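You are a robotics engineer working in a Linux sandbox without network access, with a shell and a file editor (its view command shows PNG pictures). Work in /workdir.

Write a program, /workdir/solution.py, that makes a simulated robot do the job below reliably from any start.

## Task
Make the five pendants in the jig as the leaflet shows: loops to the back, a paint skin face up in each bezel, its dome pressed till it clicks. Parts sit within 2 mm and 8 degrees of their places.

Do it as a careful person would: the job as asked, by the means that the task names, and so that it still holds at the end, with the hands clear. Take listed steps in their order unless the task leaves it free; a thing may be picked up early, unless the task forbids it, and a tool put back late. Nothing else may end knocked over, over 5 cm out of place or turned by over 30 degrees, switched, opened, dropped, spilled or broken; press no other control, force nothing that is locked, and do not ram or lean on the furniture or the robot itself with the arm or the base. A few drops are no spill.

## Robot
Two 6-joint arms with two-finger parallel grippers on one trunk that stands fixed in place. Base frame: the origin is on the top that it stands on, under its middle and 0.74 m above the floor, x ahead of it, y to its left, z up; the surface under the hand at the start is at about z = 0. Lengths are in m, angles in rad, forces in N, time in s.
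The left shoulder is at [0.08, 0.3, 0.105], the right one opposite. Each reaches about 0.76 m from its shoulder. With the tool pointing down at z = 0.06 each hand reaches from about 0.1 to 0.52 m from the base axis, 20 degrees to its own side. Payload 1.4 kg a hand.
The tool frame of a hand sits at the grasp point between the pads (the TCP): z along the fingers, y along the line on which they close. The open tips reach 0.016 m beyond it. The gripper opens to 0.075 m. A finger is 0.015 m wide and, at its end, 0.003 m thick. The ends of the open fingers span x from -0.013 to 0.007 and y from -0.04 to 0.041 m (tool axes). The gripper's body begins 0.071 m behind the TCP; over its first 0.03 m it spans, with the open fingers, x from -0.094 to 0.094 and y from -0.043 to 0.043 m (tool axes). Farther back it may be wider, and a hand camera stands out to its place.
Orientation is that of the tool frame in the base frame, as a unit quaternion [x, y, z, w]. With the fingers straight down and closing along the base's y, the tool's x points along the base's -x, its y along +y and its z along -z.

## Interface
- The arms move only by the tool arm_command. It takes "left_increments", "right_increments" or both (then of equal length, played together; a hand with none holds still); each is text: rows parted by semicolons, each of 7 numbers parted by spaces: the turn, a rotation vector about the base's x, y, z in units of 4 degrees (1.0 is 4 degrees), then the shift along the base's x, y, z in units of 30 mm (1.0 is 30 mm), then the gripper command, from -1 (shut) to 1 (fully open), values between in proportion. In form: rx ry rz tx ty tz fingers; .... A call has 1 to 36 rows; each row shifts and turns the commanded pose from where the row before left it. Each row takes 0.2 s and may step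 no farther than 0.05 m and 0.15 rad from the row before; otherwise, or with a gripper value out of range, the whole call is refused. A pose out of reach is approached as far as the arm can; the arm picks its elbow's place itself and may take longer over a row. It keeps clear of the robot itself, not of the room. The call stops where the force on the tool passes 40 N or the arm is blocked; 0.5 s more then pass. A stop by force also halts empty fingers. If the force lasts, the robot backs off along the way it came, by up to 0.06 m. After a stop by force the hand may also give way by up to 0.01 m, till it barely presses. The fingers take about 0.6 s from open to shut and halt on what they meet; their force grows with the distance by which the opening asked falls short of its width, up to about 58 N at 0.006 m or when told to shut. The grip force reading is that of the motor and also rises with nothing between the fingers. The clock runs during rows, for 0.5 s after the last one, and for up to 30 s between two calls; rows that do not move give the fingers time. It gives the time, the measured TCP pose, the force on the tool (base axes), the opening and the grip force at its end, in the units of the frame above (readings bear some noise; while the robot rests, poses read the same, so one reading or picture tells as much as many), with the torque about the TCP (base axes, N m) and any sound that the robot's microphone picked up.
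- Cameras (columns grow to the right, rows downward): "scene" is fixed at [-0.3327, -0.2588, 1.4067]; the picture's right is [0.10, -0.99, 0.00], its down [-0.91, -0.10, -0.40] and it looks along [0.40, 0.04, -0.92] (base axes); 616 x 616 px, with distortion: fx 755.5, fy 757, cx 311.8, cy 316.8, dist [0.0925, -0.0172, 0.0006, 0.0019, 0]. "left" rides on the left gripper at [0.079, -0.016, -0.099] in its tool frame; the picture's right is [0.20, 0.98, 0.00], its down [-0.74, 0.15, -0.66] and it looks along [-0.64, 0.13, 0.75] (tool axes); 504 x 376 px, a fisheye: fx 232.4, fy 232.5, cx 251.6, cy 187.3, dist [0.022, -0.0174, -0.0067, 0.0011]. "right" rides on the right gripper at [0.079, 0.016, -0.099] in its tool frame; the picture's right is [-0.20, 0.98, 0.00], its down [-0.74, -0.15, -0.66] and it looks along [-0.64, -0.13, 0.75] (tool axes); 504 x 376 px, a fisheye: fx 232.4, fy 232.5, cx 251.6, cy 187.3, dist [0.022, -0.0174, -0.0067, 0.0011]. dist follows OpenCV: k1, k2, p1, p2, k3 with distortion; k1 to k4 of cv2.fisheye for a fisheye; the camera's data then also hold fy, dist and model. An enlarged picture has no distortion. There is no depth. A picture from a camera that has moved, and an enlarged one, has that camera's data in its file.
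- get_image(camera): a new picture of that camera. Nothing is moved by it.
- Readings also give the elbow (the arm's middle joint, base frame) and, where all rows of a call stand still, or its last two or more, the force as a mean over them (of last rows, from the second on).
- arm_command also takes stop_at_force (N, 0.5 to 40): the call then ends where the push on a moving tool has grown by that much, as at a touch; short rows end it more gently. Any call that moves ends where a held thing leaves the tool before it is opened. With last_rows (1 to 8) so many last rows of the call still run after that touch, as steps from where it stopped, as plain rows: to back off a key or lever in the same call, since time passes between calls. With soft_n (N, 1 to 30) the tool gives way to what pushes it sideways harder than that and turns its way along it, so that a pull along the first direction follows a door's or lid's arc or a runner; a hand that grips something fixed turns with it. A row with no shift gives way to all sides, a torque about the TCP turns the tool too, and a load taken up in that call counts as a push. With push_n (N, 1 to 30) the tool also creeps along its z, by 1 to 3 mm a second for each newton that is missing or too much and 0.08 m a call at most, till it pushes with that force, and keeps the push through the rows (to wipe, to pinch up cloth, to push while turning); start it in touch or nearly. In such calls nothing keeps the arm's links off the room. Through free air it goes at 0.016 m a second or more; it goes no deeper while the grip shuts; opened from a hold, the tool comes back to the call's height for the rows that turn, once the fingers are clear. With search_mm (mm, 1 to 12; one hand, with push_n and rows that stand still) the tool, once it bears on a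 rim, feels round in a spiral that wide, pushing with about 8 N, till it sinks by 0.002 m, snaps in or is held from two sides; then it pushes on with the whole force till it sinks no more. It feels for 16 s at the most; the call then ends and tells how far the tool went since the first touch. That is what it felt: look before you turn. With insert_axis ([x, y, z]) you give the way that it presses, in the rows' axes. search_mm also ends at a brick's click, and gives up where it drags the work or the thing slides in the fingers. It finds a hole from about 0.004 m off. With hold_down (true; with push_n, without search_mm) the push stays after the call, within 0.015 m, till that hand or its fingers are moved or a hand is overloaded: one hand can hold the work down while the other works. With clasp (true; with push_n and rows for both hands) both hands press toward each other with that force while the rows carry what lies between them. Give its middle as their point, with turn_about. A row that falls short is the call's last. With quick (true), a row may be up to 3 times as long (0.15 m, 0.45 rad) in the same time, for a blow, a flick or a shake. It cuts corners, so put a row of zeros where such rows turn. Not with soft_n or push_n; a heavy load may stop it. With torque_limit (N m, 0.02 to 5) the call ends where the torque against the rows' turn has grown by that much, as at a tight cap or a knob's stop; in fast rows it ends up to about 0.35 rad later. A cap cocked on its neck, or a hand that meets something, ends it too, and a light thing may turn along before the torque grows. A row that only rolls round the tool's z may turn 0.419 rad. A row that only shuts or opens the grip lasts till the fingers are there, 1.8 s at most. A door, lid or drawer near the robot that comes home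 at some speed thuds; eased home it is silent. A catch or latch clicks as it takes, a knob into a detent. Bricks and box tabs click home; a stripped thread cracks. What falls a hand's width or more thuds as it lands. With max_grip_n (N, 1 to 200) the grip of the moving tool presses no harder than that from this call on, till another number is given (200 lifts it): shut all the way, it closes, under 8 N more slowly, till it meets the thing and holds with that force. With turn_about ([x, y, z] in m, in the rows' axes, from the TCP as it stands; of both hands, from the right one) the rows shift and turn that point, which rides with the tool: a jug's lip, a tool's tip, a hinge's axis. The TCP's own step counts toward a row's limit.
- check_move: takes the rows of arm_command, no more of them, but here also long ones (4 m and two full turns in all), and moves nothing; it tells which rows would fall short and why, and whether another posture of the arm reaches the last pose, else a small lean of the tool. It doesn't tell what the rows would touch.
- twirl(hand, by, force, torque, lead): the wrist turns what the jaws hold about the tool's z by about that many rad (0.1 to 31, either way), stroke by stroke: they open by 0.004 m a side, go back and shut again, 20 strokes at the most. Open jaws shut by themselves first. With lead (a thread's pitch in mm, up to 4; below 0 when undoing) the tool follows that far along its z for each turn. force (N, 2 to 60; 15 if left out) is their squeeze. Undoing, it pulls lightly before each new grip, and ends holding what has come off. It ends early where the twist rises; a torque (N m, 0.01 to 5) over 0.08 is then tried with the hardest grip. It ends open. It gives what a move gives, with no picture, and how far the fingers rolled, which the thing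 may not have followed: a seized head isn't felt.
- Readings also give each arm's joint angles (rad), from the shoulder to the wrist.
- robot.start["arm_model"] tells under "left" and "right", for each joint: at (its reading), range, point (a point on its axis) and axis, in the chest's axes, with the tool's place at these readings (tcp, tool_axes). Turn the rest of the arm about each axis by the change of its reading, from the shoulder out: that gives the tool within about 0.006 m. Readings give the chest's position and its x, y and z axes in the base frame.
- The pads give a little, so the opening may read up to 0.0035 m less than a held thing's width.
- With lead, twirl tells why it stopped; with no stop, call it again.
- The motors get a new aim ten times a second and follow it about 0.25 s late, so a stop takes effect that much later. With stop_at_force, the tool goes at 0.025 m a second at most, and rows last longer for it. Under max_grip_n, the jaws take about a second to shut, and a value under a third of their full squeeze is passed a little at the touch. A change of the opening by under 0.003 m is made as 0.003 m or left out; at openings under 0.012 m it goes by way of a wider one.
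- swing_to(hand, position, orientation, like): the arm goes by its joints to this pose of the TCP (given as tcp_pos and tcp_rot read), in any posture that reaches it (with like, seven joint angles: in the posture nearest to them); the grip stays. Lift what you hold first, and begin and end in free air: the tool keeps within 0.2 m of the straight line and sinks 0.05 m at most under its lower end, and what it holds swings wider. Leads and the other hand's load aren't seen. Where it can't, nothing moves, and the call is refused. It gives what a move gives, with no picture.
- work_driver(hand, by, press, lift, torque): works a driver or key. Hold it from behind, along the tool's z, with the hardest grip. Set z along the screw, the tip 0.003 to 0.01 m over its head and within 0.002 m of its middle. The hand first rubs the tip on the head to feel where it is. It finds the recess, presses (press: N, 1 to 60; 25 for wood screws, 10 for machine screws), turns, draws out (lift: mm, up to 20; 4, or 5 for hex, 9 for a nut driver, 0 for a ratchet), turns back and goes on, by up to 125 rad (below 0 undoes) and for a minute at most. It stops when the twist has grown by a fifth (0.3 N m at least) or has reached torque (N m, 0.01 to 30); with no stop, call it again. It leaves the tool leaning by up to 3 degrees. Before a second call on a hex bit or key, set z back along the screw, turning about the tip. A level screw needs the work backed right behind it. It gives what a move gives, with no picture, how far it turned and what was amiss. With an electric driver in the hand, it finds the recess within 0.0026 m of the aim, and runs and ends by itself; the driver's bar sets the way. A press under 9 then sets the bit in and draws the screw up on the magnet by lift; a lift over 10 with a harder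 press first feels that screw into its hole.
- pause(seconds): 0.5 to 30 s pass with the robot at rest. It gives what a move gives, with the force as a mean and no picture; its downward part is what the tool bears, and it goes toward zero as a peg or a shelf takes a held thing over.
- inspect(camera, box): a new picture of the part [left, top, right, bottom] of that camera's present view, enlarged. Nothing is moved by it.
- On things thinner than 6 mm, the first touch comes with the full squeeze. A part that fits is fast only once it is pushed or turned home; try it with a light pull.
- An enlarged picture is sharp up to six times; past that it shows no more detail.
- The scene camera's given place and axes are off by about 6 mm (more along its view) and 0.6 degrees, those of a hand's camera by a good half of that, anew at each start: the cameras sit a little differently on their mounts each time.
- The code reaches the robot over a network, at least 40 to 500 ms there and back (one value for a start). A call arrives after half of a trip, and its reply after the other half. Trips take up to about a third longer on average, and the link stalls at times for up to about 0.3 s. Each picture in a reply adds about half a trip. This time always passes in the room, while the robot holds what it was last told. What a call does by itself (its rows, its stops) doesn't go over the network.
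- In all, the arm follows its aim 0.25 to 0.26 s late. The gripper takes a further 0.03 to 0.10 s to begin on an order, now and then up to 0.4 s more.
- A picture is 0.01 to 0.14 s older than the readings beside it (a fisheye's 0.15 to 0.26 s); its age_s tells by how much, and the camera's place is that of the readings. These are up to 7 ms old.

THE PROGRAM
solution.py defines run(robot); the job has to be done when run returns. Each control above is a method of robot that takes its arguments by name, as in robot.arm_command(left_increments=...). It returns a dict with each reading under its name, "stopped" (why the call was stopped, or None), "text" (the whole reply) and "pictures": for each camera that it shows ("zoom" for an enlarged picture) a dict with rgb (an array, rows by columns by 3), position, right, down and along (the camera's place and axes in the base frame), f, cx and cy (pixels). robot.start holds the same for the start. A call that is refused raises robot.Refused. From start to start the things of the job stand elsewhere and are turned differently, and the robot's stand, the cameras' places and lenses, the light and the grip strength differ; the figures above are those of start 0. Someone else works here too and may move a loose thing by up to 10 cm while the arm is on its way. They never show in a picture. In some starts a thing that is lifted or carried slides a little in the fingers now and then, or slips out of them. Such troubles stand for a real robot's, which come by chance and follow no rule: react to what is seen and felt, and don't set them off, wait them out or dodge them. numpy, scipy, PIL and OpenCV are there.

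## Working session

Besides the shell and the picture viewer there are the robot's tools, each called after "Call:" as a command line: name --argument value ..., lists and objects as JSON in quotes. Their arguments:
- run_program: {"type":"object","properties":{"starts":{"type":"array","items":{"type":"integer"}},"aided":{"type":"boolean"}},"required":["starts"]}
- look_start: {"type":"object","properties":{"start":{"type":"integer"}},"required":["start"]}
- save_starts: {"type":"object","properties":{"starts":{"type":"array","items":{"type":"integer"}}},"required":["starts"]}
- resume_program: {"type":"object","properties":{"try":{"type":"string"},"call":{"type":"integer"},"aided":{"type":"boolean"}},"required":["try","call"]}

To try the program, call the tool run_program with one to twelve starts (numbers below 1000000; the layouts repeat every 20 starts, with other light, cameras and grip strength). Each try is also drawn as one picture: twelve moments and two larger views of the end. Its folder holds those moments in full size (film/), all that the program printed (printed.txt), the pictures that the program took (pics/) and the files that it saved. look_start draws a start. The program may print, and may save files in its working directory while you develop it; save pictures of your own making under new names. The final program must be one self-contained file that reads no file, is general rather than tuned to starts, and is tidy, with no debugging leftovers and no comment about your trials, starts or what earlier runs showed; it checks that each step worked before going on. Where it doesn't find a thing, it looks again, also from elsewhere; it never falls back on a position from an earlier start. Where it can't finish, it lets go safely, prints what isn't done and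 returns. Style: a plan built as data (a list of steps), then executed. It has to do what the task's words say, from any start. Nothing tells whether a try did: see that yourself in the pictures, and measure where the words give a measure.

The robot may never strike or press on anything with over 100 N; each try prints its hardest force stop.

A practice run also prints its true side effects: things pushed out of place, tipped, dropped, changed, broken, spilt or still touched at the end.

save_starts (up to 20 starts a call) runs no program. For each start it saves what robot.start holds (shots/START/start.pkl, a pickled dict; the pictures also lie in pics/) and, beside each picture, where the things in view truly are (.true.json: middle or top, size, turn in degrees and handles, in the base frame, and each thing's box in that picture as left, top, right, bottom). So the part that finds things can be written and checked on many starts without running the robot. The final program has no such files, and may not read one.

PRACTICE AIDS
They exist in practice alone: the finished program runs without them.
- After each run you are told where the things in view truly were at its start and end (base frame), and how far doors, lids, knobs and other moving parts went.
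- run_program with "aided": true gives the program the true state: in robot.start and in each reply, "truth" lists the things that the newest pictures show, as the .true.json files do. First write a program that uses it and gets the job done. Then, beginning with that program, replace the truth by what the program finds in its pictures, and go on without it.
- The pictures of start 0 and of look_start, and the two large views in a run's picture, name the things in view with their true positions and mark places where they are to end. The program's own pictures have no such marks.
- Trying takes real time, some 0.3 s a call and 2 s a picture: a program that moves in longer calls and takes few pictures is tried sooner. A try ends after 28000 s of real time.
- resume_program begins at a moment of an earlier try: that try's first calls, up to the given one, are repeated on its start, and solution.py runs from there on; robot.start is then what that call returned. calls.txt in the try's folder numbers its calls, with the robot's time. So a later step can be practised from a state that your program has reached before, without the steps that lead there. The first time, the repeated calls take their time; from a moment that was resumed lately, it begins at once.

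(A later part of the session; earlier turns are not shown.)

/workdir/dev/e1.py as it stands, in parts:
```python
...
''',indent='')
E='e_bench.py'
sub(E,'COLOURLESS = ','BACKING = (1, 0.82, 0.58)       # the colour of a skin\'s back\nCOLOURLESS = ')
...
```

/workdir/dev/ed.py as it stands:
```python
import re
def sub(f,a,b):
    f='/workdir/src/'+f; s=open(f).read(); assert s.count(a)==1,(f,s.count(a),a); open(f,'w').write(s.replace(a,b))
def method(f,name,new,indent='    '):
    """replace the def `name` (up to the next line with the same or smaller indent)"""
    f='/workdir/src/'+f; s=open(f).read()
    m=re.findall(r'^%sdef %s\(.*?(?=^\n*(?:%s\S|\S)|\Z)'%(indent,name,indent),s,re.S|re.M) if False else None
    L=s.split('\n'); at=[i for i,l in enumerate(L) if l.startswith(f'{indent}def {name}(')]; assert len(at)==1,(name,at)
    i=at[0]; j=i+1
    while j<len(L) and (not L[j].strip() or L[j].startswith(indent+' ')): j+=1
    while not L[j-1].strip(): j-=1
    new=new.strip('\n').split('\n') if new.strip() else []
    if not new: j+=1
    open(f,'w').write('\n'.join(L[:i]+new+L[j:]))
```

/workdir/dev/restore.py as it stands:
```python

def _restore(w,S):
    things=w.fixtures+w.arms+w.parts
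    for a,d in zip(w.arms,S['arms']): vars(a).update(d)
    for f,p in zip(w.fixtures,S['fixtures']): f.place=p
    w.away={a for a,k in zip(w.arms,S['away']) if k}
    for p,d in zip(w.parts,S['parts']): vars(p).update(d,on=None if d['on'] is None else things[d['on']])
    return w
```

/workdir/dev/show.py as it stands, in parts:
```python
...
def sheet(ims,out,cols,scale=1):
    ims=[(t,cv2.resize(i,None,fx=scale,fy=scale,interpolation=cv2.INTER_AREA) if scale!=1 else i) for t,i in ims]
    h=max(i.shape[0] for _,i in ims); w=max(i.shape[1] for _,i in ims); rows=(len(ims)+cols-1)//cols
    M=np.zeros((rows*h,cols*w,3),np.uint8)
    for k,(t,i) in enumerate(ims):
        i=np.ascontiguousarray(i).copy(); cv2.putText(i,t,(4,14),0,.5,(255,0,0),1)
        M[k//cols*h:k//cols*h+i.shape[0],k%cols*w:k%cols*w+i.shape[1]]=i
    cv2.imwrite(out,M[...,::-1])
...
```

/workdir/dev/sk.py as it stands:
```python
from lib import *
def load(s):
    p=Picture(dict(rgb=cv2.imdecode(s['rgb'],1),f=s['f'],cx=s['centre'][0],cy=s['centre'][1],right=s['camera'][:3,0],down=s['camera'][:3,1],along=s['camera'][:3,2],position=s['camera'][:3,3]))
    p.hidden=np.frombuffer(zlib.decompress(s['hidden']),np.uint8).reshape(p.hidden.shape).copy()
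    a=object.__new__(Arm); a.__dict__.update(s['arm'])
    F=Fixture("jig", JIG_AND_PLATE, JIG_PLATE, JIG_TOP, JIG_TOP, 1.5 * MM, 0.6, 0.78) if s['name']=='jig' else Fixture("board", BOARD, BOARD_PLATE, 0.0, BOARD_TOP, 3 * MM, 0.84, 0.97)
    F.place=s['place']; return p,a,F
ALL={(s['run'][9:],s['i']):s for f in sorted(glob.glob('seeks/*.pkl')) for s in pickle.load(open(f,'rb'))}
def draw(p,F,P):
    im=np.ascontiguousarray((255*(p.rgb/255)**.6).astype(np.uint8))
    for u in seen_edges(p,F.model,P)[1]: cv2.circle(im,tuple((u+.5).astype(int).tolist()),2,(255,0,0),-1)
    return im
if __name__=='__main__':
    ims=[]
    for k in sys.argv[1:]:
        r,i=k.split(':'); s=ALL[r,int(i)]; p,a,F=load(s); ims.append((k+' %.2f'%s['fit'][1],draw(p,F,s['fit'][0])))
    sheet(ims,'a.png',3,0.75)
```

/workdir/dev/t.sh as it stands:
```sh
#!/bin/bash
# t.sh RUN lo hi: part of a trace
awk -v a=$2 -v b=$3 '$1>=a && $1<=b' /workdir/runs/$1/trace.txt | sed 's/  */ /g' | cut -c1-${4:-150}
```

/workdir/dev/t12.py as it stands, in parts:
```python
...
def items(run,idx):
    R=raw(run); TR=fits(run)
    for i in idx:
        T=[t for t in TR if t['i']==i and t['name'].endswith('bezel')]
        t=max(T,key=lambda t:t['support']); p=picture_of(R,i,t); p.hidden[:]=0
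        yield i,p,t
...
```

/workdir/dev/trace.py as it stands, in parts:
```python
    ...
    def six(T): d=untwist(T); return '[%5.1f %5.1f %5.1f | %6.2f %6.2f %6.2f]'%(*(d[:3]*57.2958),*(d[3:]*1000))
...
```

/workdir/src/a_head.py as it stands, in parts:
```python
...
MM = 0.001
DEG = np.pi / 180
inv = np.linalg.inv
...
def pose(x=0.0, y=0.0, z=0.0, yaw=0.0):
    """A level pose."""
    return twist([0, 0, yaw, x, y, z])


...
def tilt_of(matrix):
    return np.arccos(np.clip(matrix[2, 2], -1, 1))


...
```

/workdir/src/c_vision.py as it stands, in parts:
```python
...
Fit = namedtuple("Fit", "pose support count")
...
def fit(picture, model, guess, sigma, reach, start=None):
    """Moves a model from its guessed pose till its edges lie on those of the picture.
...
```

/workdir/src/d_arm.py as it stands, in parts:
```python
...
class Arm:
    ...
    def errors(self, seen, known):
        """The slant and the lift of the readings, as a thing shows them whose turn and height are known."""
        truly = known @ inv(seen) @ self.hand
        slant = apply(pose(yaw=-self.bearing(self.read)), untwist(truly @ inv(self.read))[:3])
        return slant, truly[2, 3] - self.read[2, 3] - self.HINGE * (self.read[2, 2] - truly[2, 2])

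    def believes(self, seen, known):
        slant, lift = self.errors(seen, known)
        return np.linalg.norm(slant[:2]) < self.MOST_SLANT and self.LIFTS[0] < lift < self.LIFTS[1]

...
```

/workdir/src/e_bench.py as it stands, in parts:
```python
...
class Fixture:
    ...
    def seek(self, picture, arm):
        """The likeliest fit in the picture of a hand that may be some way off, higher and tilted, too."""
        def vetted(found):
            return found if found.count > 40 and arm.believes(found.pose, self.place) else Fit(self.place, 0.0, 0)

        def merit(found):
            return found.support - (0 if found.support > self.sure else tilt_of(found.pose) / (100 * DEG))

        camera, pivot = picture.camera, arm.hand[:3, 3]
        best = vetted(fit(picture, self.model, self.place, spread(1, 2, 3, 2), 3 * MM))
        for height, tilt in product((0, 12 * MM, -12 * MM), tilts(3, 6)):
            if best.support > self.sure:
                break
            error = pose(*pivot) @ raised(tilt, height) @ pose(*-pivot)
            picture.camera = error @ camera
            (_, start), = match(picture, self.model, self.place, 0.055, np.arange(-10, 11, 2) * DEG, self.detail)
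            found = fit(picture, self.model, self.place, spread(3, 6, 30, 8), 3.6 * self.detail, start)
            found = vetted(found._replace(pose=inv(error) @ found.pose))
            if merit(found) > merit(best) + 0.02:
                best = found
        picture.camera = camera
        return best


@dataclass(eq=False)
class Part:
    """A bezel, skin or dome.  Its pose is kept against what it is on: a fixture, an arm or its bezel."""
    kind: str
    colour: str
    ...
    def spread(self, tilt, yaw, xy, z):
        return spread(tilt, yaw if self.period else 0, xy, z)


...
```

```bash
cd /workdir/dev; cat lib.py | head -40; ls seeks; export OMP_NUM_THREADS=1; cat > sk2.py <<'E'
from sk import *
import time
for k,s in ALL.items():
    if s['name']=='board' and s['fit'][1]<0.97: print(k,s['name'],'%.2f'%s['fit'][1],s['fit'][2])
print(len(ALL), sum(s['name']=='board' for s in ALL.values()))
print([ (k,round(s['fit'][1],2)) for k,s in ALL.items() if s['name']=='jig' and s['fit'][1]<0.7])
E
python3 sk2.py; sed -n 1,200p ../src/b_kit.py | grep -n "BOARD\|class Contour\|class Model\|def edges" 
```

```text
import sys,glob,pickle,json,time,os; sys.path.insert(0,'/workdir/dev')
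for _f in sorted(glob.glob('/workdir/src/*.py')): exec(compile(open(_f).read(),_f,'exec'))
from show import sheet
def draw(p,items,k=1,mask=True):
    im=p.rgb.copy()
    if mask: im[p.hidden>0]=im[p.hidden>0]*[.8,.8,1]+[0,0,30]
    im=cv2.resize(np.clip(im,0,255).astype(np.uint8),None,fx=k,fy=k,interpolation=cv2.INTER_CUBIC)
    for n,(m,T) in enumerate(items):
        for u in seen_edges(p,m,T)[1]: cv2.circle(im,tuple(((u+.5)*k).astype(int).tolist()),0 if k<2 else 1,[(0,255,255),(255,0,0),(0,255,0),(255,0,255)][n%4],-1)
    return im
def six(T): d=untwist(T); return '[%5.1f %5.1f %5.1f | %6.2f %6.2f %6.2f]'%(*(d[:3]/DEG),*(d[3:]/MM))
def load(run):
    run=glob.glob(f'/workdir/runs/{run}*')[0] if not os.path.isdir(run) else run
    R=pickle.load(open(run+'/rec.pkl','rb'))
    for n,k,r in R['log']:
        if isinstance(r,dict):
            for p in r['pictures'].values(): p['rgb']=cv2.imdecode(p['rgb'],1)
    return R
def pics(R): return [(i,k['camera'],list(r['pictures'].values())[0]) for i,(n,k,r) in enumerate(R['log']) if isinstance(r,dict) and r['pictures']]
import zlib
def raw(run): return pickle.load(open(glob.glob(f'/workdir/runs/{run}*')[0]+'/rec.pkl','rb'))
def picture_of(R,i,t=None):
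    d=dict(list(R['log'][i][2]['pictures'].values())[0]); d['rgb']=cv2.imdecode(d['rgb'],1); p=Picture(d)
    if t: p.camera=t['camera']; p.hidden=np.frombuffer(zlib.decompress(t['hidden']),np.uint8).reshape(p.hidden.shape).copy()
    return p
def fits(run): return pickle.load(open(f'/workdir/runs/{run}/fits.pkl','rb'))
SH={'ro':ROUND,'ov':OVAL,'sq':SQUARE}
055_start137.pkl
055_start157.pkl
055_start177.pkl
055_start197.pkl
('137', 68) board 0.94 145
('137', 93) board 0.96 156
('137', 115) board 0.94 173
('137', 133) board 0.94 170
('137', 172) board 0.92 136
('137', 175) board 0.95 128
('137', 178) board 0.95 124
('137', 185) board 0.95 151
('137', 285) board 0.97 131
('137', 298) board 0.96 151
('137', 310) board 0.97 127
('137', 313) board 0.95 116
('137', 316) board 0.96 115
('137', 375) board 0.90 125
('137', 480) board 0.96 108
('137', 484) board 0.82 103
('137', 489) board 0.87 148
('137', 492) board 0.83 86
('137', 497) board 0.85 147
('137', 500) board 0.83 87
('157', 24) board 0.97 204
('157', 36) board 0.86 145
('157', 68) board 0.96 166
('157', 185) board 0.92 154
('157', 214) board 0.91 181
('157', 257) board 0.93 134
('157', 260) board 0.94 128
('157', 263) board 0.95 124
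('157', 270) board 0.95 147
('157', 398) board 0.96 122
('157', 401) board 0.93 114
('157', 404) board 0.94 112
('157', 465) board 0.85 133
('157', 558) board 0.71 143
('177', 28) board 0.88 152
('177', 57) board 0.96 163
('177', 79) board 0.92 175
('177', 115) board 0.95 131
('177', 118) board 0.94 123
('177', 121) board 0.95 120
('177', 128) board 0.95 149
('177', 248) board 0.97 119
('177', 251) board 0.93 110
('177', 254) board 0.92 108
('177', 313) board 0.83 129
('197', 26) board 0.87 158
('197', 53) board 0.95 163
('197', 95) board 0.91 180
('197', 133) board 0.95 131
('197', 136) board 0.94 126
('197', 139) board 0.96 123
('197', 142) board 0.95 121
('197', 149) board 0.95 156
('197', 305) board 0.92 133
('197', 529) board 0.91 139
199 134
[]
40:class Contour:
58:    def edges(self, eye):
73:    def edges(self, eye):
95:    def edges(self, eye):
99:class Model:
105:    def edges(self, eye):
185:JIG_TOP, BOARD_TOP, POST_TOP = 16 * MM, 6 * MM, 15 * MM
187:BOARD_PLATE = Shape("board", (134, 69), 1.0, np.pi)
```

```bash
cd /workdir; sed -n 1,242p src/b_kit.py
```

```text
# ------------------------------------------------------------------ the kit

@dataclass(frozen=True)
class Shape:
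    """A rounded rectangle: half the sides of its core and the radius round that, in mm."""
    name: str
    core: tuple
    radius: float
    period: float       # the least turn after which it looks the same, 0 for any

    def outline(self, step=1.2):
        """Points of the core's edge, and the way outward from each."""
        points, normals = [], []
        count = max(4, int(np.pi / 2 * self.radius / step))
        for quarter, corner in enumerate(((1, 1), (-1, 1), (-1, -1), (1, -1))):
            corner = np.multiply(corner, self.core)
            angles = (quarter + (np.arange(count) + 0.5) / count) * np.pi / 2
            points += [corner] * count
            normals += list(np.c_[np.cos(angles), np.sin(angles)])
            outward = np.array([np.cos((quarter + 1) * np.pi / 2), np.sin((quarter + 1) * np.pi / 2)])
            length = 2 * self.core[quarter % 2]
            pieces = int(length / step)
            for piece in range(pieces):
                points.append(corner + np.array([-outward[1], outward[0]]) * length * (piece + 0.5) / pieces)
                normals.append(outward)
        return np.array(points, float), np.array(normals)

    def width(self, turn=0.0):
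        """The width between fingers that are turned so far against it, in metres."""
        return 2 * MM * (self.radius + np.abs([np.cos(turn), np.sin(turn)]) @ self.core)


ROUND = Shape("round", (0, 0), 18.0, 0.0)
OVAL = Shape("oval", (0, 6), 15.0, np.pi)
SQUARE = Shape("square", (12, 12), 4.5, np.pi / 2)


class Contour:
    """The silhouette of level rings round a shape, each given as (growth, height) in mm.

    sign is 1 where it is brighter outside, -1 where darker and 0 where that varies;
    facing is 1 for only the stretch toward the eye.  With toward, only the stretch is
    kept that faces that way by more than the cosine cone.
    """

    def __init__(self, shape, rings, sign=0, facing=0, at=(0, 0), step=1.2, toward=None, cone=-0.5):
        core, normals = shape.outline(step)
        if toward is not None:
            kept = normals @ unit(np.array(toward, float)) > cone
            core, normals = core[kept], normals[kept]
        self.outward = np.c_[normals, np.zeros(len(core))]
        self.rings = MM * np.array([np.c_[at + core + (shape.radius + growth) * normals,
                                          np.full(len(core), height)] for growth, height in rings])
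        self.sign, self.facing = sign, facing

    def edges(self, eye):
        rays = self.rings - eye
        slopes = (rays * self.outward).sum(2) / np.maximum(-rays[..., 2], 1e-3)
        kept = np.flatnonzero(self.facing * (slopes[0] + 0.15) <= 0)
        outward = self.outward[kept]
        return (self.rings[slopes.argmax(0)[kept], kept], outward[:, [1, 0, 2]] * [-1, 1, 0],
                outward, np.full(len(kept), self.sign))


class Silhouette:
    """The outline of the convex solid with these corners."""

    def __init__(self, corners):
        self.corners = corners

    def edges(self, eye):
        rays = self.corners - eye
        ends = self.corners[cv2.convexHull(np.float32(rays[:, :2] / rays[:, 2:]), returnPoints=False)[:, 0]]
        sides = np.roll(ends, -1, axis=0) - ends
        lengths = np.cumsum(np.linalg.norm(sides, axis=1))
        marks = np.arange(0, lengths[-1], 1.2 * MM)
        side = np.searchsorted(lengths, marks, side="right")
        along = unit(sides[side])
        points = ends[side] + sides[side] - along * (lengths[side] - marks)[:, None]
        return points, along, points - self.corners.mean(0), np.zeros(len(points))


class Strokes:
    """Straight edges, each given as (start, end, outward, sign, number of points) in mm."""

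    def __init__(self, strokes):
        rows = [(MM * (np.add(start, np.subtract(end, start) * share)), unit(np.subtract(end, start)),
                 outward, sign)
                for start, end, outward, sign, count in strokes
                for share in np.arange(1, count + 1) / (count + 1)]
        self.columns = tuple(np.array(column, float) for column in zip(*rows))

    def edges(self, eye):
        return self.columns


class Model:
    """The edges that a thing shows, the level at which most of them lie, and their extent."""

    def __init__(self, level, radius, *lines):
        self.level, self.radius, self.lines = level * MM, radius * MM, lines

    def edges(self, eye):
        return tuple(np.concatenate(column) for column in zip(*(line.edges(eye) for line in self.lines)))


WALL = 2.45             # mm that a bezel reaches beyond its skin and dome
FLOOR = 2.0 * MM        # a bezel's floor
HEIGHTS = {"bezel": 9 * MM, "skin": 3 * MM, "dome": 12 * MM}
RIM = HEIGHTS["bezel"]
LOOP = Shape("loop", (0, 0), 4.7, 0.0)
POST = Shape("post", (0, 0), 10.0, 0.0)


@cache
def loop_model(shape, flipped):
    at, z = (0, shape.core[1] + shape.radius + WALL + 3.3), 1.3 if flipped else 7.8
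    return Model(z, at[1] + LOOP.radius, Contour(LOOP, [(0.1, z)], at=at, step=0.6, toward=(0, 1)),
                 Contour(LOOP, [(-2.47, z - 0.1)], at=at, step=0.9))


@cache
def hollow_model(shape):
    """The inner edges of a bezel's wall: at its top, and at its foot on the far side."""
    return Model(8, 25, Contour(shape, [(0.6, 8.1)], step=2.4), Contour(shape, [(0.3, 2)], facing=-1, step=2.4))


@cache
def part_model(kind, shape, flipped):
    """The edges of a part that lies right side up or upside down; either way its origin is at the bottom."""
    radius = np.hypot(*shape.core) + shape.radius
    if kind == "bezel" and flipped:
        return Model(8, radius + WALL, Contour(shape, [(WALL, 8.3), (WALL - 0.7, 9)]),
                     Contour(shape, [(WALL - 0.7, 9)], step=2.4), Contour(shape, [(WALL, 0)], facing=1))
    if kind == "bezel":
        return Model(8, radius + 11, Contour(shape, [(WALL, 9)]), Contour(shape, [(WALL, 0.7)], facing=1),
                     hollow_model(shape).lines[0], *loop_model(shape, flipped).lines)
    if kind == "skin":
        return Model(3, radius, Contour(shape, [(0, 3)]), Contour(shape, [(0, 0.4)], facing=1, step=2.4))
    cap = [(shape.radius * (np.cos(angle) - 1), 7.2 + 4.8 * np.sin(angle)) for angle in np.linspace(0.1, 1.0, 10)]
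    rings = [(0, 0), (0, 7.2)] + ([(-3.5, 12)] if shape is SQUARE else cap)
    if flipped:
        return Model(8, radius, Contour(shape, [(growth, 12 - height) for growth, height in rings]))
    return Model(4, radius, Contour(shape, rings))


@cache
def standing_model(kind, shape):
    """The outline of a part that stands on its edge and faces along x."""
    x, y, z = np.vstack([line.rings.reshape(-1, 3) for line in part_model(kind, shape, False).lines[:2]]).T
    return Model(x.max() / MM, 36, Silhouette(np.c_[z - z.max() / 2, y, x + x.max()]))


def hull(shape, growth, low, high):
    """The corners of an upright solid round a shape; growth in mm, low and high in metres."""
    rings = [(growth, low / MM), (growth, high / MM)]
    return Contour(shape, rings, step=4).rings.reshape(-1, 3)


@dataclass(frozen=True)
class Pendant:
    """One pendant of the leaflet, and its nest on the jig (mm to the right and to the back)."""
    nest: tuple
    shape: Shape
    metal: str
    paint: str


LEAFLET = (
    Pendant((-34, 28), SQUARE, "silver", "orange"),
    Pendant((34, 28), SQUARE, "gold", "purple"),
    Pendant((-64, -33.9), ROUND, "gold", "pink"),
    Pendant((0, -33.9), OVAL, "copper", "green"),
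    Pendant((64, -33.9), ROUND, "silver", "blue"),
)

# The four fences of a nest: core and radius of their outer edge, its span in degrees,
# and how far behind the nest's middle the mark for the loop lies.
FENCES = {SQUARE: ((11.93, 11.93), 11.8, (0, 90), 22.95),
          ROUND: ((0, 0), 25.15, (23.85, 66.15), 24.37),
          OVAL: ((0.48, 6.44), 21.5, (23.2, 66.9), 27.37)}
FENCE_HEIGHT, FENCE_WIDTH = 4.8 * MM, 2.72 * MM
JIG_TOP, BOARD_TOP, POST_TOP = 16 * MM, 6 * MM, 15 * MM
JIG_PLATE = Shape("jig", (94, 66), 1.0, np.pi)
BOARD_PLATE = Shape("board", (134, 69), 1.0, np.pi)
POSTS = [(x * MM, y * MM) for x in (-105, -35, 35, 105) for y in (-37, 37)]


def jig_model():
    strokes, marks = [], []
    for pendant in LEAFLET:
        core, radius, span, mark = FENCES[pendant.shape]
        angles = np.linspace(*span, 4) * DEG
        for mirror in ((1, 1, 1), (1, -1, 1), (-1, 1, 1), (-1, -1, 1)):
            middle = np.r_[pendant.nest + np.multiply(core, mirror[:2]), FENCE_HEIGHT / MM]
            rays = np.c_[np.cos(angles), np.sin(angles), 0 * angles] * mirror
            outer, inner = middle + radius * rays, middle + (radius - FENCE_WIDTH / MM) * rays
            strokes += [(outer[k], outer[k + 1], rays[k] + rays[k + 1], -1, 3) for k in range(3)]
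            strokes += [(inner[k], inner[k + 1], -rays[k] - rays[k + 1], -1, 2) for k in range(3)]
            strokes += [(outer[end], inner[end], rays[end] - rays[beside], -1, 2)
                        for end, beside in ((0, 1), (3, 2))]
        at = np.add(pendant.nest, (0, mark))
        marks += [Contour(Shape("mark", (0, 0), size, 0.0), [(0, 0)], sign, at=at, step=2)
                  for size, sign in ((5.03, 1), (4.05, -1))]
    return Model(4, 105, Strokes(strokes), *marks)


JIG = jig_model()
FENCE_POINTS = JIG.lines[0].columns[0]
JIG_AND_PLATE = Model(3, 122, *JIG.lines,
                      Contour(JIG_PLATE, [(0, -JIG_TOP / MM), (0, 0)], step=3))
BOARD = Model(4, 155, Contour(BOARD_PLATE, [(0, 0), (0, BOARD_TOP / MM)], sign=1, step=4))

# The hand's frame has its origin midway between the pads' tips, x along the line on which
# they close, y away from the camera and z up the fingers.  HAND is its pose in the tool's.
HAND = frame([[0, -1, 0], [-1, 0, 0], [0, 0, -1]], [0.0015, 0, 0.0152])
FULL_OPENING = 75 * MM
TIP_HALF_WIDTH = 5.5 * MM


def finger_model(opening):
    strokes = []
    for side in (1, -1):
        def at(x, y, z):
            return side * (x + opening / 2 / MM), y, z
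        strokes += [(at(0, -5.35, 0), at(0, 5.48, 0.04), (-side, 0, 0), 1, 8),
                    (at(0, 5.48, 0.04), at(0, 22.7, 20), (-side, 0, 0), 1, 8),
                    (at(2.85, -5.81, 0.3), at(4.96, -5.69, 12), (side, 0, 0), 1, 12),
                    (at(-0.2, -5.35, 0), at(1.1, -5.35, 0), (0, -1, -1), 1, 2),
                    (at(1.2, -5.67, -0.3), at(2.4, -5.67, -0.3), (0, -1, -1), 1, 3)]
    return Model(0, 45, Strokes(strokes))


def hand_solids(opening):
    """Convex solids that together cover what the camera sees of the fingers and the gripper's body."""
    sections = [(-0.4, 3, -6, 5.5), (14, 5.5, -6, 17.6), (30, 12, -7, 27), (80, 30, -12, 30)]
    fingers = [[(side * (opening / 2 / MM + x), y, z)
                for z, thick, near, far in sections[k:k + 2] for x in (0, thick) for y in (near, far)]
               for side in (1, -1) for k in range(len(sections) - 1)]
    return MM * np.array(fingers + [list(product((-45, 45), (-25, 30), (86, 112)))])
```

```bash
cd /workdir/dev; export OMP_NUM_THREADS=1; cat > sk3.py <<'E'
from sk import *
import time
def polish(self,picture,arm,best,shifts,reach):
    def vetted(found):
        return found if found.count > 40 and arm.believes(found.pose, self.place) else Fit(self.place, 0.0, 0)
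    def merit(found):
        return found.support - (0 if found.support > self.sure else tilt_of(found.pose) / (100 * DEG))
    base=best
    for x,y in shifts:
        if best.support>self.sure: break
        found=vetted(fit(picture,self.model,self.place,spread(3,6,30,8),reach*self.detail,best.pose@pose(x*MM,y*MM)))
        if merit(found)>merit(best)+0.02: best=found
    return best
S=[(x,0) for x in (12,-12,24,-24)]+[(0,4),(0,-4),(4,0),(-4,0)]
for k,s in ALL.items():
    if s['name']=='board' and s['fit'][1]<0.93:
        p,a,F=load(s); b=Fit(*s['fit']); line='%s %.2f'%(k,b.support)
        for reach in (0.5,1,2):
            n=polish(F,p,a,b,S,reach); line+=' | %.2f'%n.support+(' '+six(inv(b.pose)@n.pose) if n is not b else '')
        print(line)
E
python3 sk3.py
```

```text
('137', 172) 0.92 | 0.92 | 0.92 | 0.92
('137', 375) 0.90 | 0.90 | 0.90 | 0.90
('137', 484) 0.82 | 0.82 | 0.93 [ -0.0  -3.2  -0.0 |  -0.84  -0.01   6.94] | 0.82
('137', 489) 0.87 | 0.97 [ -0.1   0.9   0.1 |   0.56  -2.36  -1.71] | 0.97 [ -0.1   0.9   0.1 |   0.56  -2.36  -1.71] | 0.87
('137', 492) 0.83 | 0.95 [ -0.0  -0.4  -0.0 |  -0.13  -2.69   0.74] | 0.97 [ -0.0  -0.4  -0.0 |  -0.14  -2.68   0.80] | 0.83
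('137', 497) 0.85 | 0.93 [ -0.0   0.9   0.1 |   0.55  -2.44  -1.76] | 0.93 [ -0.0   0.9   0.1 |   0.55  -2.44  -1.76] | 0.85
('137', 500) 0.83 | 0.94 [  0.2  -0.3   0.0 |  -0.10  -2.70   0.90] | 0.94 [  0.2  -0.3   0.0 |  -0.10  -2.70   0.89] | 0.83
('157', 36) 0.86 | 0.86 | 0.86 | 0.86
('157', 185) 0.92 | 0.92 | 0.92 | 0.92
('157', 214) 0.91 | 0.91 | 0.91 | 0.91
('157', 257) 0.93 | 0.93 | 0.93 | 0.93
('157', 401) 0.93 | 0.93 | 0.93 | 0.93
('157', 465) 0.85 | 0.94 [  0.2   0.7  -0.6 |   1.30  -0.88  -0.79] | 0.93 [  0.2   0.7  -0.6 |   1.30  -0.88  -0.79] | 0.85
('157', 558) 0.71 | 0.71 | 0.71 | 0.71
('177', 28) 0.88 | 0.88 | 0.88 | 0.88
('177', 79) 0.92 | 0.92 | 0.92 | 0.92
('177', 251) 0.93 | 0.93 | 0.93 | 0.93
('177', 254) 0.92 | 0.92 | 0.92 | 0.92
('177', 313) 0.83 | 0.92 [  0.4   0.9  -0.8 |   1.32  -1.43  -1.21] | 0.92 [  0.4   0.9  -0.8 |   1.31  -1.43  -1.21] | 0.83
('197', 26) 0.87 | 0.87 | 0.87 | 0.87
('197', 95) 0.91 | 0.91 | 0.91 | 0.91
('197', 305) 0.92 | 0.92 | 0.92 | 0.92
('197', 529) 0.91 | 0.91 | 0.91 | 0.91
```

```bash
cd /workdir/dev; export OMP_NUM_THREADS=1; python3 sk.py 157:558 177:313 157:36 177:28 137:484 197:26
```

```text
(no output)
```

View /workdir/dev/a.png

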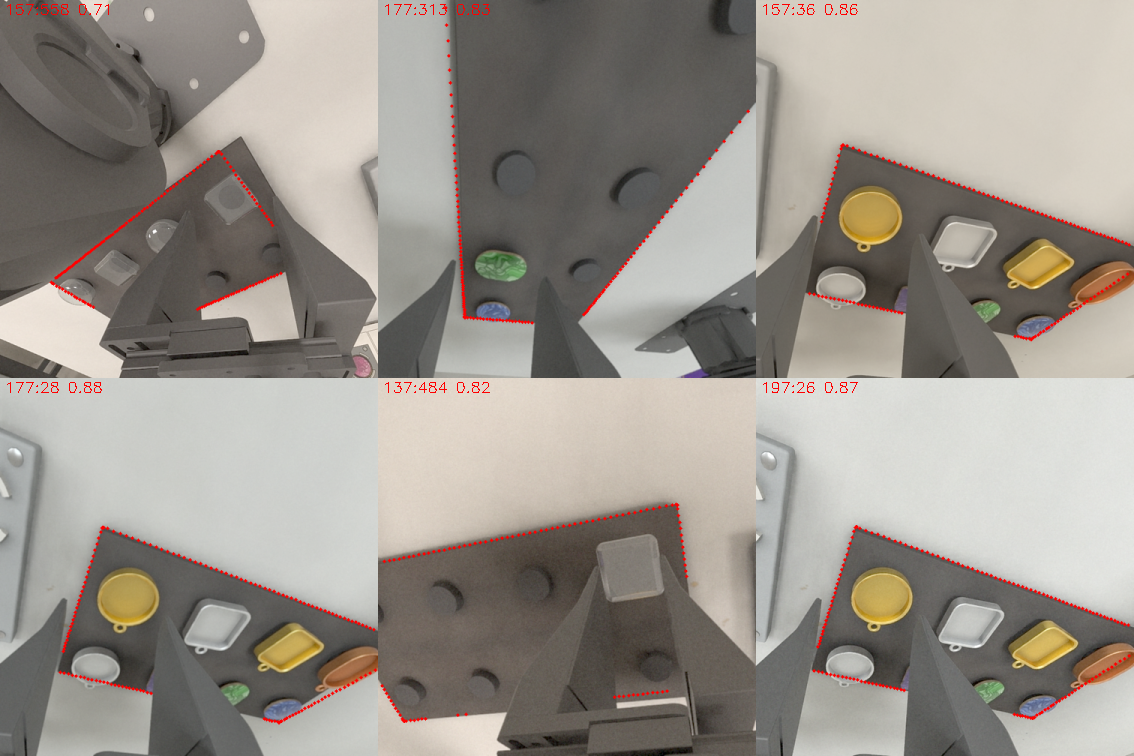

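```bash
cd /workdir/dev; export OMP_NUM_THREADS=1; cat > sk4.py <<'E'
from sk import *
p,a,F=load(ALL['157',558]); b=Fit(*ALL['157',558]['fit'])
print(six(inv(F.place)@b.pose), a.errors(b.pose,F.place))
ims=[]
for x in (-24,-12,0,12,24):
  for reach in (1,2,3.6,6):
    f=fit(p,F.model,F.place,spread(3,6,30,8),reach*F.detail,b.pose@pose(x*MM))
    print(x,reach,'%.2f'%f.support,f.count,six(inv(F.place)@f.pose),a.believes(f.pose,F.place))
f=fit(p, F.model, F.place, spread(1, 2, 3, 2), 3 * MM)
print('direct',f.support)
sheet([('prior',draw(p,F,F.place)),('best',draw(p,F,b.pose))],'a.png',2,1.2)
E
python3 sk4.py
```

```text
[ -1.1   1.8  -0.4 |  23.50  -0.12  -3.87] (array([-0.00884223, -0.08309055, -0.00049635]), np.float64(-0.00015865776773661125))
-24 1 0.61 138 [ -2.3   2.4  -0.3 |   0.82  -0.27  -1.73] True
-24 2 0.64 135 [ -1.3   2.2  -0.5 |   4.27   0.10  -3.42] True
-24 3.6 0.63 132 [ -0.1  -1.8  -0.9 |   5.55   0.04  -1.06] True
-24 6 0.64 132 [ -0.1  -1.8  -0.9 |   5.50   0.03  -0.98] True
-12 1 0.62 136 [ -2.1   2.3  -0.4 |  11.03  -0.26  -2.38] True
-12 2 0.62 136 [ -4.0   2.2  -0.4 |  10.36  -0.91   0.62] True
-12 3.6 0.64 132 [ -0.1  -1.8  -0.9 |   5.53   0.04  -1.01] True
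-12 6 0.39 129 [  1.6  -2.2   2.6 |   3.66   2.17  -0.89] True
0 1 0.71 143 [ -0.9   1.7  -0.4 |  23.65  -0.07  -4.02] True
0 2 0.71 143 [ -0.9   1.7  -0.4 |  23.65  -0.07  -4.03] True
0 3.6 0.71 143 [ -0.9   1.7  -0.4 |  23.63  -0.08  -4.02] True
0 6 0.32 133 [ -3.3   2.5   6.0 |  20.08  10.96  -6.31] True
12 1 0.53 151 [ -2.8   2.6  -0.2 |  33.31  -0.72  -2.35] True
12 2 0.65 151 [  0.4   2.5  -0.3 |  33.60   0.24  -6.88] True
12 3.6 0.70 146 [ -0.3   2.1  -0.3 |  28.29   0.07  -5.35] True
12 6 0.31 134 [  2.8   0.5   6.5 |  26.74  11.55  -8.53] True
24 1 0.49 160 [ -1.4   2.3  -0.4 |  46.33  -0.30  -4.83] True
24 2 0.49 160 [ -1.4   2.3  -0.4 |  46.28  -0.31  -4.79] True
24 3.6 0.61 160 [  1.3   3.8  -0.1 |  47.12   0.64 -10.65] True
24 6 0.37 153 [ -6.8   9.2   7.4 |  44.74  10.08  -8.57] False
direct 0.5827338129496403
```

View /workdir/dev/a.png

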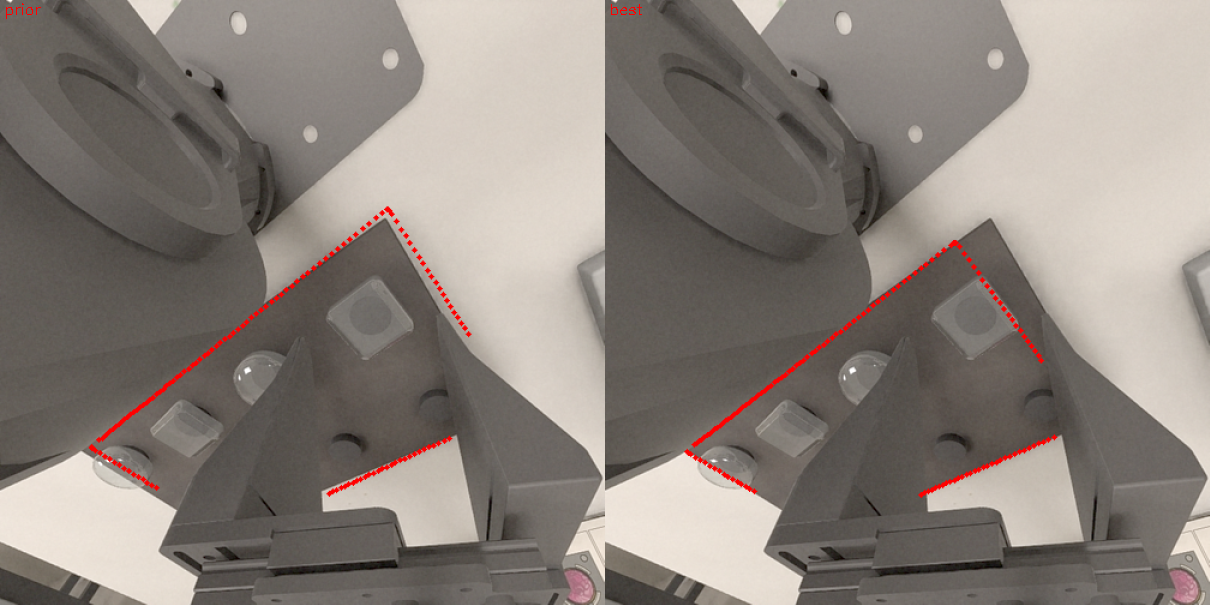

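```bash
cd /workdir/dev; export OMP_NUM_THREADS=1; cat > e.py <<'E'
from ed import *
sub('e_bench.py','''        picture.camera = camera
        return best
''','''        picture.camera = camera
        for x, y in ((0, 4), (0, -4), (4, 0), (-4, 0)):     # the edge of a shadow may have held it
            if best.support <= self.sure:
                start = best.pose @ pose(x * MM, y * MM)
                found = vetted(fit(picture, self.model, self.place, spread(3, 6, 30, 8), self.detail, start))
                best = found if merit(found) > merit(best) + 0.02 else best
        return best
''')
E
python3 e.py; cat > sk5.py <<'E'
from sk import *
for k,s in ALL.items():
    if s['fit'][1]<(0.97 if s['name']=='board' else 0.8):
        p,a,F=load(s); b=Fit(*s['fit']); n=F.seek(p,a)
        if abs(n.support-b.support)>0.005: print(k,s['name'],'%.2f %.2f'%(b.support,n.support),six(inv(b.pose)@n.pose))
E
time python3 sk5.py
```

```text
('137', 480) board 0.96 0.99 [ -0.2  -0.0  -0.0 |   0.53  -1.62  -2.50]
('137', 484) board 0.82 0.93 [ -0.0  -3.2  -0.0 |  -0.84  -0.01   6.94]
('137', 489) board 0.87 0.97 [ -0.1   0.9   0.1 |   0.56  -2.36  -1.71]
('137', 492) board 0.83 0.97 [ -0.0  -0.4  -0.0 |  -0.14  -2.68   0.80]
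('137', 497) board 0.85 0.93 [ -0.0   0.9   0.1 |   0.55  -2.44  -1.76]
('137', 500) board 0.83 0.94 [  0.2  -0.3   0.0 |  -0.10  -2.70   0.89]
('157', 465) board 0.85 0.93 [  0.2   0.7  -0.6 |   1.30  -0.88  -0.79]
('177', 313) board 0.83 0.92 [  0.4   0.9  -0.8 |   1.31  -1.43  -1.21]
real	1m54.445s
user	1m51.390s
sys	0m5.468s
```

```bash
cd /workdir/dev; export OMP_NUM_THREADS=1; cat xr.py; cat state.py; ls states | tail; grep -n "" ../runs/055_start177/trace.txt | sed -n 1,3p; ./t.sh 055_start177 535 575 170
```

```text
# resume from a saved state; stops when the step for the stray part is done, or after CAP calls
import glob as _glob, pickle as _pk
exec(open('/workdir/dev/restore.py').read())
CAP=150
def run(robot):
    now=np.r_[robot.start['right_tcp_pos'],robot.start['left_tcp_pos']]
    S=min((_pk.load(open(f,'rb')) for f in _glob.glob('/workdir/dev/states/*.pkl')),key=lambda S:abs(now-S['key']).max())
    print('state',S['run'],S['n'],abs(now-S['key']).max().round(4))
    robot.start=S['start']; w=_restore(Worker(robot),S); part=w.held() or next((p for p in w.parts if p.missing),None) or next(p for p in w.parts if p.left_at is not None and not p.done and p.name=='clear oval dome' or p.name=='clear oval dome'); w.back_off()
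    plan=[s for s in make_plan(w) if s.part is part and s.action!='check']
    p0=Arm.play
    def play(s,*a,**k):
        if len(robot.log)>CAP: raise SystemError('cap')
        return p0(s,*a,**k)
    Arm.play=play
    try: execute(w,plan)
    except SystemError: print('Not done: cap')
    print('Not done:' if undone(plan) else 'DONE',part.name,len(robot.log))
"""python3 state.py RUN N: the worker's state just after call N of a run -> states/RUN_N.pkl"""
import replay as RP
from lib import *
def grab(run,n):
    TR,G,ctx,R=RP.replay(run,10**9,n); w=ctx['w']; things=w.fixtures+w.arms+w.parts
    S=dict(start=R['start'],key=tuple(R['log'][n][2]['right_tcp_pos'])+tuple(R['log'][n][2]['left_tcp_pos']),run=run,n=n,
        arms=[{k:getattr(a,k) for k in('lag','slant','lift','mount','knows_tips','aim','read','opening','fingers','strokes')} for a in w.arms],
        fixtures=[f.place for f in w.fixtures],away=[a in w.away for a in w.arms],
        parts=[dict({k:getattr(p,k) for k in('local','missing','evidence','flipped','fell','left_at','done')},on=None if p.on is None else things.index(p.on)) for p in w.parts])
    os.makedirs('states',exist_ok=True); pickle.dump(S,open(f'states/{run}_{n}.pkl','wb')); print(run,n,R['log'][n][0],S['key'])
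if __name__=='__main__':
    for n in sys.argv[2:]: grab(sys.argv[1],int(n))
045_start70_95.pkl
045_start72_438.pkl
045_start73_52.pkl
045_start74_134.pkl
045_start74_558.pkl
045_start76_1116.pkl
045_start76_47.pkl
052_start82_323.pkl
053_start117_727.pkl
1:8    noticed green oval skin [326. 226.  15.] -95 0.35 notice_parts
2:8    noticed purple square skin [327. 157.  15.] -79 0.35 notice_parts
3:8    noticed copper oval bezel [251. 295.  15.] -96 0.34 notice_parts
535 locate ro-dome True 0.93/92 x1 [ 0.3 -0.3 0.0 | 0.24 -1.88 0.85] sight tilt 2 z 14.0
535 within [ -0.5 -0.4 -0.0 | -1.97 1.16 -0.78] True
536 lower r [ 154.8 -334.9 18. ] [ -0.1 -0.1 0.1 | -0.54 0.32 -0.28] lag [-19 2 -2 9 0 -18]
537 locate ro-dome True 0.96/92 x1 [ -0.0 0.2 -0.0 | -0.25 -0.09 1.36] sight tilt 2 z 15.4
537 within [ 0.1 -0.1 0.1 | -0.56 0.57 -1.65] False
538 lower r [ 154.7 -334.7 19.4] [ 0.1 -0.1 0.2 | 0.03 0.05 -0.36] lag [-21 1 -2 10 -1 -18]
539 locate ro-dome True 0.97/92 x1 [ -0.0 0.1 -0.0 | -0.28 -0.11 -0.07] sight tilt 2 z 15.4
539 within [ 0.2 -0.1 0.2 | -0.00 0.35 -0.29] True
540 play {'max_grip_n': 15} w 34.8 F [0.1, 1.0, 2.7] z 18.4 
542 locate ro-dome True 0.97/73 x1 [ -1.0 -0.5 0.0 | 1.15 0.21 -1.80] pick tilt 3 z 38.7
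542 == put clear round dome 
543 play {} w 17.6 F [-0.6, 0.3, -0.3] z 66.5 stopped in row 18 (right hand): the held thing left the tool; the comm 
543 PRINT To seat the clear round dome: the right arm was halted: stopped in row 18 (right hand): the held thing left the tool; the commanded pose is now the measured one
544 == look_over [ 235. -129.]
546 fit JIG_AND_PLATE 0.86/716 x2 [ 1.4 0.1 -3.0 | 4.51 3.51 1.39] register
548 locate ro-dome False 0.00/0 x43 [ 0.0 0.0 -0.0 | -0.00 0.00 0.00] notice_stray tilt 0 z 20.0
549 locate ro-dome False 0.00/0 x43 [ 0.0 0.0 -0.0 | 0.00 0.00 0.00] notice_stray tilt 0 z 4.0
550 locate ro-dome False 0.00/0 x43 [ 0.0 0.0 -0.0 | -0.00 0.00 0.00] notice_stray tilt 0 z 13.3
551 locate ro-dome False 0.00/0 x43 [ 0.0 0.0 -0.0 | 0.00 0.00 0.00] notice_stray tilt 0 z 20.0
552 locate ro-dome False 0.00/0 x43 [ 0.0 0.0 -0.0 | -0.00 0.00 0.00] notice_stray tilt 0 z 20.0
553 locate ro-dome False 0.00/0 x43 [ 0.0 0.0 -0.0 | -0.00 0.00 0.00] notice_stray tilt 0 z 4.0
554 locate ro-dome False 0.00/0 x43 [ 0.0 0.0 -0.0 | 0.00 0.00 0.00] notice_stray tilt 0 z 4.0
555 locate ro-dome False 0.00/0 x43 [ 0.0 0.0 -0.0 | 0.00 0.00 0.00] notice_stray tilt 0 z 13.3
556 locate ro-dome False 0.00/0 x43 [ 0.0 0.0 -0.0 | 0.00 0.00 0.00] notice_stray tilt 0 z 20.0
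556 == look_over [235. -79.]
558 fit JIG_AND_PLATE 0.83/765 x1 [ -0.1 0.0 -0.2 | 0.71 2.05 0.11] register
560 locate ro-dome False 0.00/0 x43 [ 0.0 0.0 -0.0 | 0.00 0.00 0.00] notice_stray tilt 0 z 20.0
561 locate ro-dome False 0.00/0 x43 [ 0.0 0.0 -0.0 | 0.00 0.00 0.00] notice_stray tilt 0 z 4.0
562 locate ro-dome False 0.00/0 x43 [ 0.0 0.0 -0.0 | 0.00 0.00 0.00] notice_stray tilt 0 z 20.0
563 locate ro-dome False 0.00/0 x43 [ 0.0 0.0 -0.0 | 0.00 0.00 0.00] notice_stray tilt 0 z 20.0
564 locate ro-dome False 0.00/0 x43 [ 0.0 0.0 -0.0 | 0.00 0.00 0.00] notice_stray tilt 0 z 20.0
565 locate ro-dome False 0.00/0 x43 [ 0.0 0.0 -0.0 | -0.00 0.00 0.00] notice_stray tilt 0 z 4.0
566 locate ro-dome False 0.00/0 x43 [ 0.0 0.0 -0.0 | -0.00 0.00 0.00] notice_stray tilt 0 z 4.0
567 locate ro-dome False 0.00/0 x43 [ 0.0 0.0 -0.0 | 0.00 0.00 0.00] notice_stray tilt 0 z 20.0
568 locate ro-dome False 0.00/0 x43 [ 0.0 0.0 -0.0 | 0.00 0.00 0.00] notice_stray tilt 0 z 20.0
568 == look_over [ 235. -179.]
570 fit JIG_AND_PLATE 0.85/664 x1 [ 0.2 -0.1 -0.2 | -1.70 -2.24 -1.01] register
572 locate ro-dome False 0.00/0 x43 [ 0.0 0.0 -0.0 | 0.00 0.00 0.00] notice_stray tilt 0 z 13.3
573 locate ro-dome False 0.00/0 x43 [ 0.0 0.0 -0.0 | 0.00 0.00 0.00] notice_stray tilt 0 z 4.0
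574 locate ro-dome False 0.00/0 x43 [ 0.0 0.0 -0.0 | 0.00 0.00 0.00] notice_stray tilt 0 z 6.5
575 locate ro-dome False 0.00/0 x43 [ 0.0 0.0 -0.0 | -0.00 0.00 0.00] notice_stray tilt 0 z 20.0
```

```bash
cd /workdir; sed -n 290,378p src/f_work.py; cat dev/v.py; cat dev/g1.py | head -30
```

```text
        options = []
        for arm, grip in product(arms, [grip for grip in grips if grip.cost <= most]):
            cost = (grip.cost + arm.strain(start @ grip.hand) + 0.3 * (arm not in self.away)
                    + 0.3 * abs(np.sin(grip.turn)) * (part.kind == "bezel"))
            options += [(cost + arm.strain(ends[spin] @ grip.hand), arm, grip, spin) for spin in ends]
        for _, arm, grip, spin in sorted(options, key=lambda option: option[0]):
            if all(self.reaches(arm, place @ grip.hand, room) for place in (start, ends[spin])):
                return arm, grip, spin
        return None

    def onward(self, part, start):
        """How to carry a part from a pose to its seat or, if it is upside down, to a ledge; or None."""
        if not part.flipped:
            way = self.way(part, start, self.seat(part), self.grips(part, start))
            return way and Carry(*way, self.jig, None)
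        # The gripper's body hangs low on the side that it leans to; it has to miss the parts and the leaflet.
        # The part has to hang down by its longer way, and a loop has to swing up between the fingers.
        grips = [grip for grip in self.grips(part, start, [STEEP]) if grip.cost <= NEAT
                 and self.level(start) == POST_TOP and (part.kind != "bezel" or np.cos(grip.turn) > 0.85)
                 and part.width(grip.turn) < part.width(grip.turn + np.pi / 2) + 1 * MM
                 and self.clear_of_leaflet(start @ grip.hand @ pose(0, 0.094, 0.1))]
        options = [(arm, grip, ledge, [start @ grip.hand, self.jig.place @ ledge @ leaning(-STEEP)])
                   for arm, grip, ledge in product(self.arms, grips, LEDGES)]
        for arm, grip, ledge, hands in sorted(options, key=lambda option: sum(map(option[0].strain, option[3]))):
            if all(self.reaches(arm, hand) for hand in hands):
                return Carry(arm, grip, 0.0, self.jig, ledge)
        return None

    def choose(self, part):
        """How to carry a part: straight onward if that can be done, else to an empty post, or None."""
        self.reach.clear()
        if carry := self.onward(part, part.place):
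            return carry
        grips = self.grips(part, part.place)
        empty = sorted(self.bare_posts(), key=lambda spot: apart(spot[0].place @ spot[1], self.seat(part)))
        demands = ((0, ROOM), (NEAT, ROOM), (AWKWARD, ROOM), (BLOCKED, ROOM / 3), (np.inf, ROOM / 3))
        for demand, turn, (board, post) in product(demands, (0, 75, -75) if part.period else (0,), empty):
            post = post @ pose(yaw=turn * DEG - np.pi / 2 - yaw_of(board.place))
            way = self.way(part, part.place, board.place @ post, grips, *demand)
            if way and self.onward(part, board.place @ post):
                return Carry(*way, board, post)
        return None

    # Picking

    def sight(self, arm, part, sigma, radius, levels=()):
        """Measures a part that lies under the hand; where it does not show, that pose is not tried again."""
        if part.on is self.bezel(part):
            self.look_at_nest(arm, part)
            return True
        picture = arm.view(part.solid(radius / MM + 3))
        if part.kind == "dome" and part.on is self.jig:
            self.mask_others(picture, part)
        seen = self.locate(picture, part, sigma, radius, levels)
        if not seen:
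            arm.failed.append(arm.hand)
        elif part.place[2, 3] < 0:      # nothing lies below the table, so the hand is higher than it reads
            arm.lift -= part.place[2, 3]
            part.set(raised(part.place, -part.place[2, 3]))
        return seen

    def approach(self, part, attempt):
        """Brings the open hand over a part and measures it afresh; tells whether it is there."""
        arm, grip = self.carry[:2]
        self.use(arm)
        arm.open_to(part.width(grip.turn) + 2 * SPARES[0])
        goal = part.place @ grip.hand
        arm.lower(raised(goal, max(HOVER, arm.SAFE_HEIGHT - goal[2, 3])))
        fixture = self.nearest_fixture(part.place)
        if fixture.distance(part.place) == 0 and attempt % 2 == 0:
            self.get_bearings(arm, fixture)
        elif fixture.distance(part.place) < NEAR:
            self.register(arm, fixture)
        if not self.sight(arm, part, (1, 10, 10, 1.5), 24 * MM, LEVELS):
            self.doubt(part)
        return not part.missing

    def suits(self, part, most):
        """Fits the chosen grip to the part as it was last measured; tells whether it still serves."""
        arm, chosen = self.carry[:2]
        grip = self.grip_on(part, part.place, self.obstacles(part), *chosen[:3])
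        self.carry = self.carry._replace(grip=grip)
        goal = part.place @ grip.hand
        return (grip.cost <= most and abs(yaw_of(inv(arm.hand) @ goal)) < 20 * DEG
                and self.reaches(arm, goal, ROOM / 5))

    def pick(self, part, attempt):
        def look():
            if not self.sight(arm, part, (0.4, 3, 3, 1.5), 5 * MM):
"""v.py RUN i,j,.. [cols scale]: pictures of these calls with the best fits saved by replay.py"""
from lib import *
run=sys.argv[1]; idx=[int(x) for x in sys.argv[2].split(',')]; cols=int(sys.argv[3]) if sys.argv[3:] else 4; scale=float(sys.argv[4]) if sys.argv[4:] else .75
R=pickle.load(open(glob.glob(f'/workdir/runs/{run}*')[0]+'/rec.pkl','rb')); TR=fits(run) if os.path.exists(f'/workdir/runs/{run}/fits.pkl') else []
S={'ro':ROUND,'ov':OVAL,'sq':SQUARE}; ims=[]
for i in idx:
    while R['log'][i][0]!='inspect': i+=1
    d=dict(list(R['log'][i][2]['pictures'].values())[0]); d['rgb']=cv2.imdecode(d['rgb'],1); p=Picture(d); im=d['rgb'].copy(); best={}
    for t in TR:
        if t['i']==i and t['name'][2]=='-' and t['support']>best.get(t['name'],{'support':0})['support']+.04: best[t['name']]=t
    for t in TR:
        if t['i']==i and t.get('chosen'): best[t['name']]=t
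    for n,t in enumerate(best.values()):
        p.camera=t['camera']; p.hidden=np.frombuffer(zlib.decompress(t['hidden']),np.uint8).reshape(p.hidden.shape)
        if 'raw' not in sys.argv:
          for u in seen_edges(p,part_model(t['name'][3:].strip('^'),S[t['name'][:2]],t['name'][-1]=='^'),t['pose'])[1]: cv2.circle(im,tuple((u+.5).astype(int).tolist()),1,[(0,255,255),(255,0,0),(0,255,0)][n%3],-1)
    ims.append((str(i),im))
sheet(ims,'/workdir/dev/a.png',cols,scale)
from lib import *
exec(open('restore.py').read())
def world(name):
    S=pickle.load(open(glob.glob(f'states*/{name}.pkl')[0],'rb'))
    class Rb:
        start=S['start']
        def check_move(s,**k): return dict(text='')
    w=_restore(Worker(Rb()),S); w.make_room=lambda a:None
    return w
if __name__=='__main__':
    w=world('045_start72_474'); p=[q for q in w.parts if q.colour=='green'][0]
    print(six(inv(w.jig.place)@p.place))
    G=sorted(w.grips(p,p.place),key=lambda g:g.cost)
    for g in G[:14]: print(round(g.turn/DEG),g.lean,g.spare,round(g.cost,1),round(w.arms[1].margin(p.place@g.hand),2))
```

```bash
cd /workdir/dev; export OMP_NUM_THREADS=1; python3 v.py 055_start177 547,550,571,572,573,574 3 0.8 raw
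```

```text
(no output)
```

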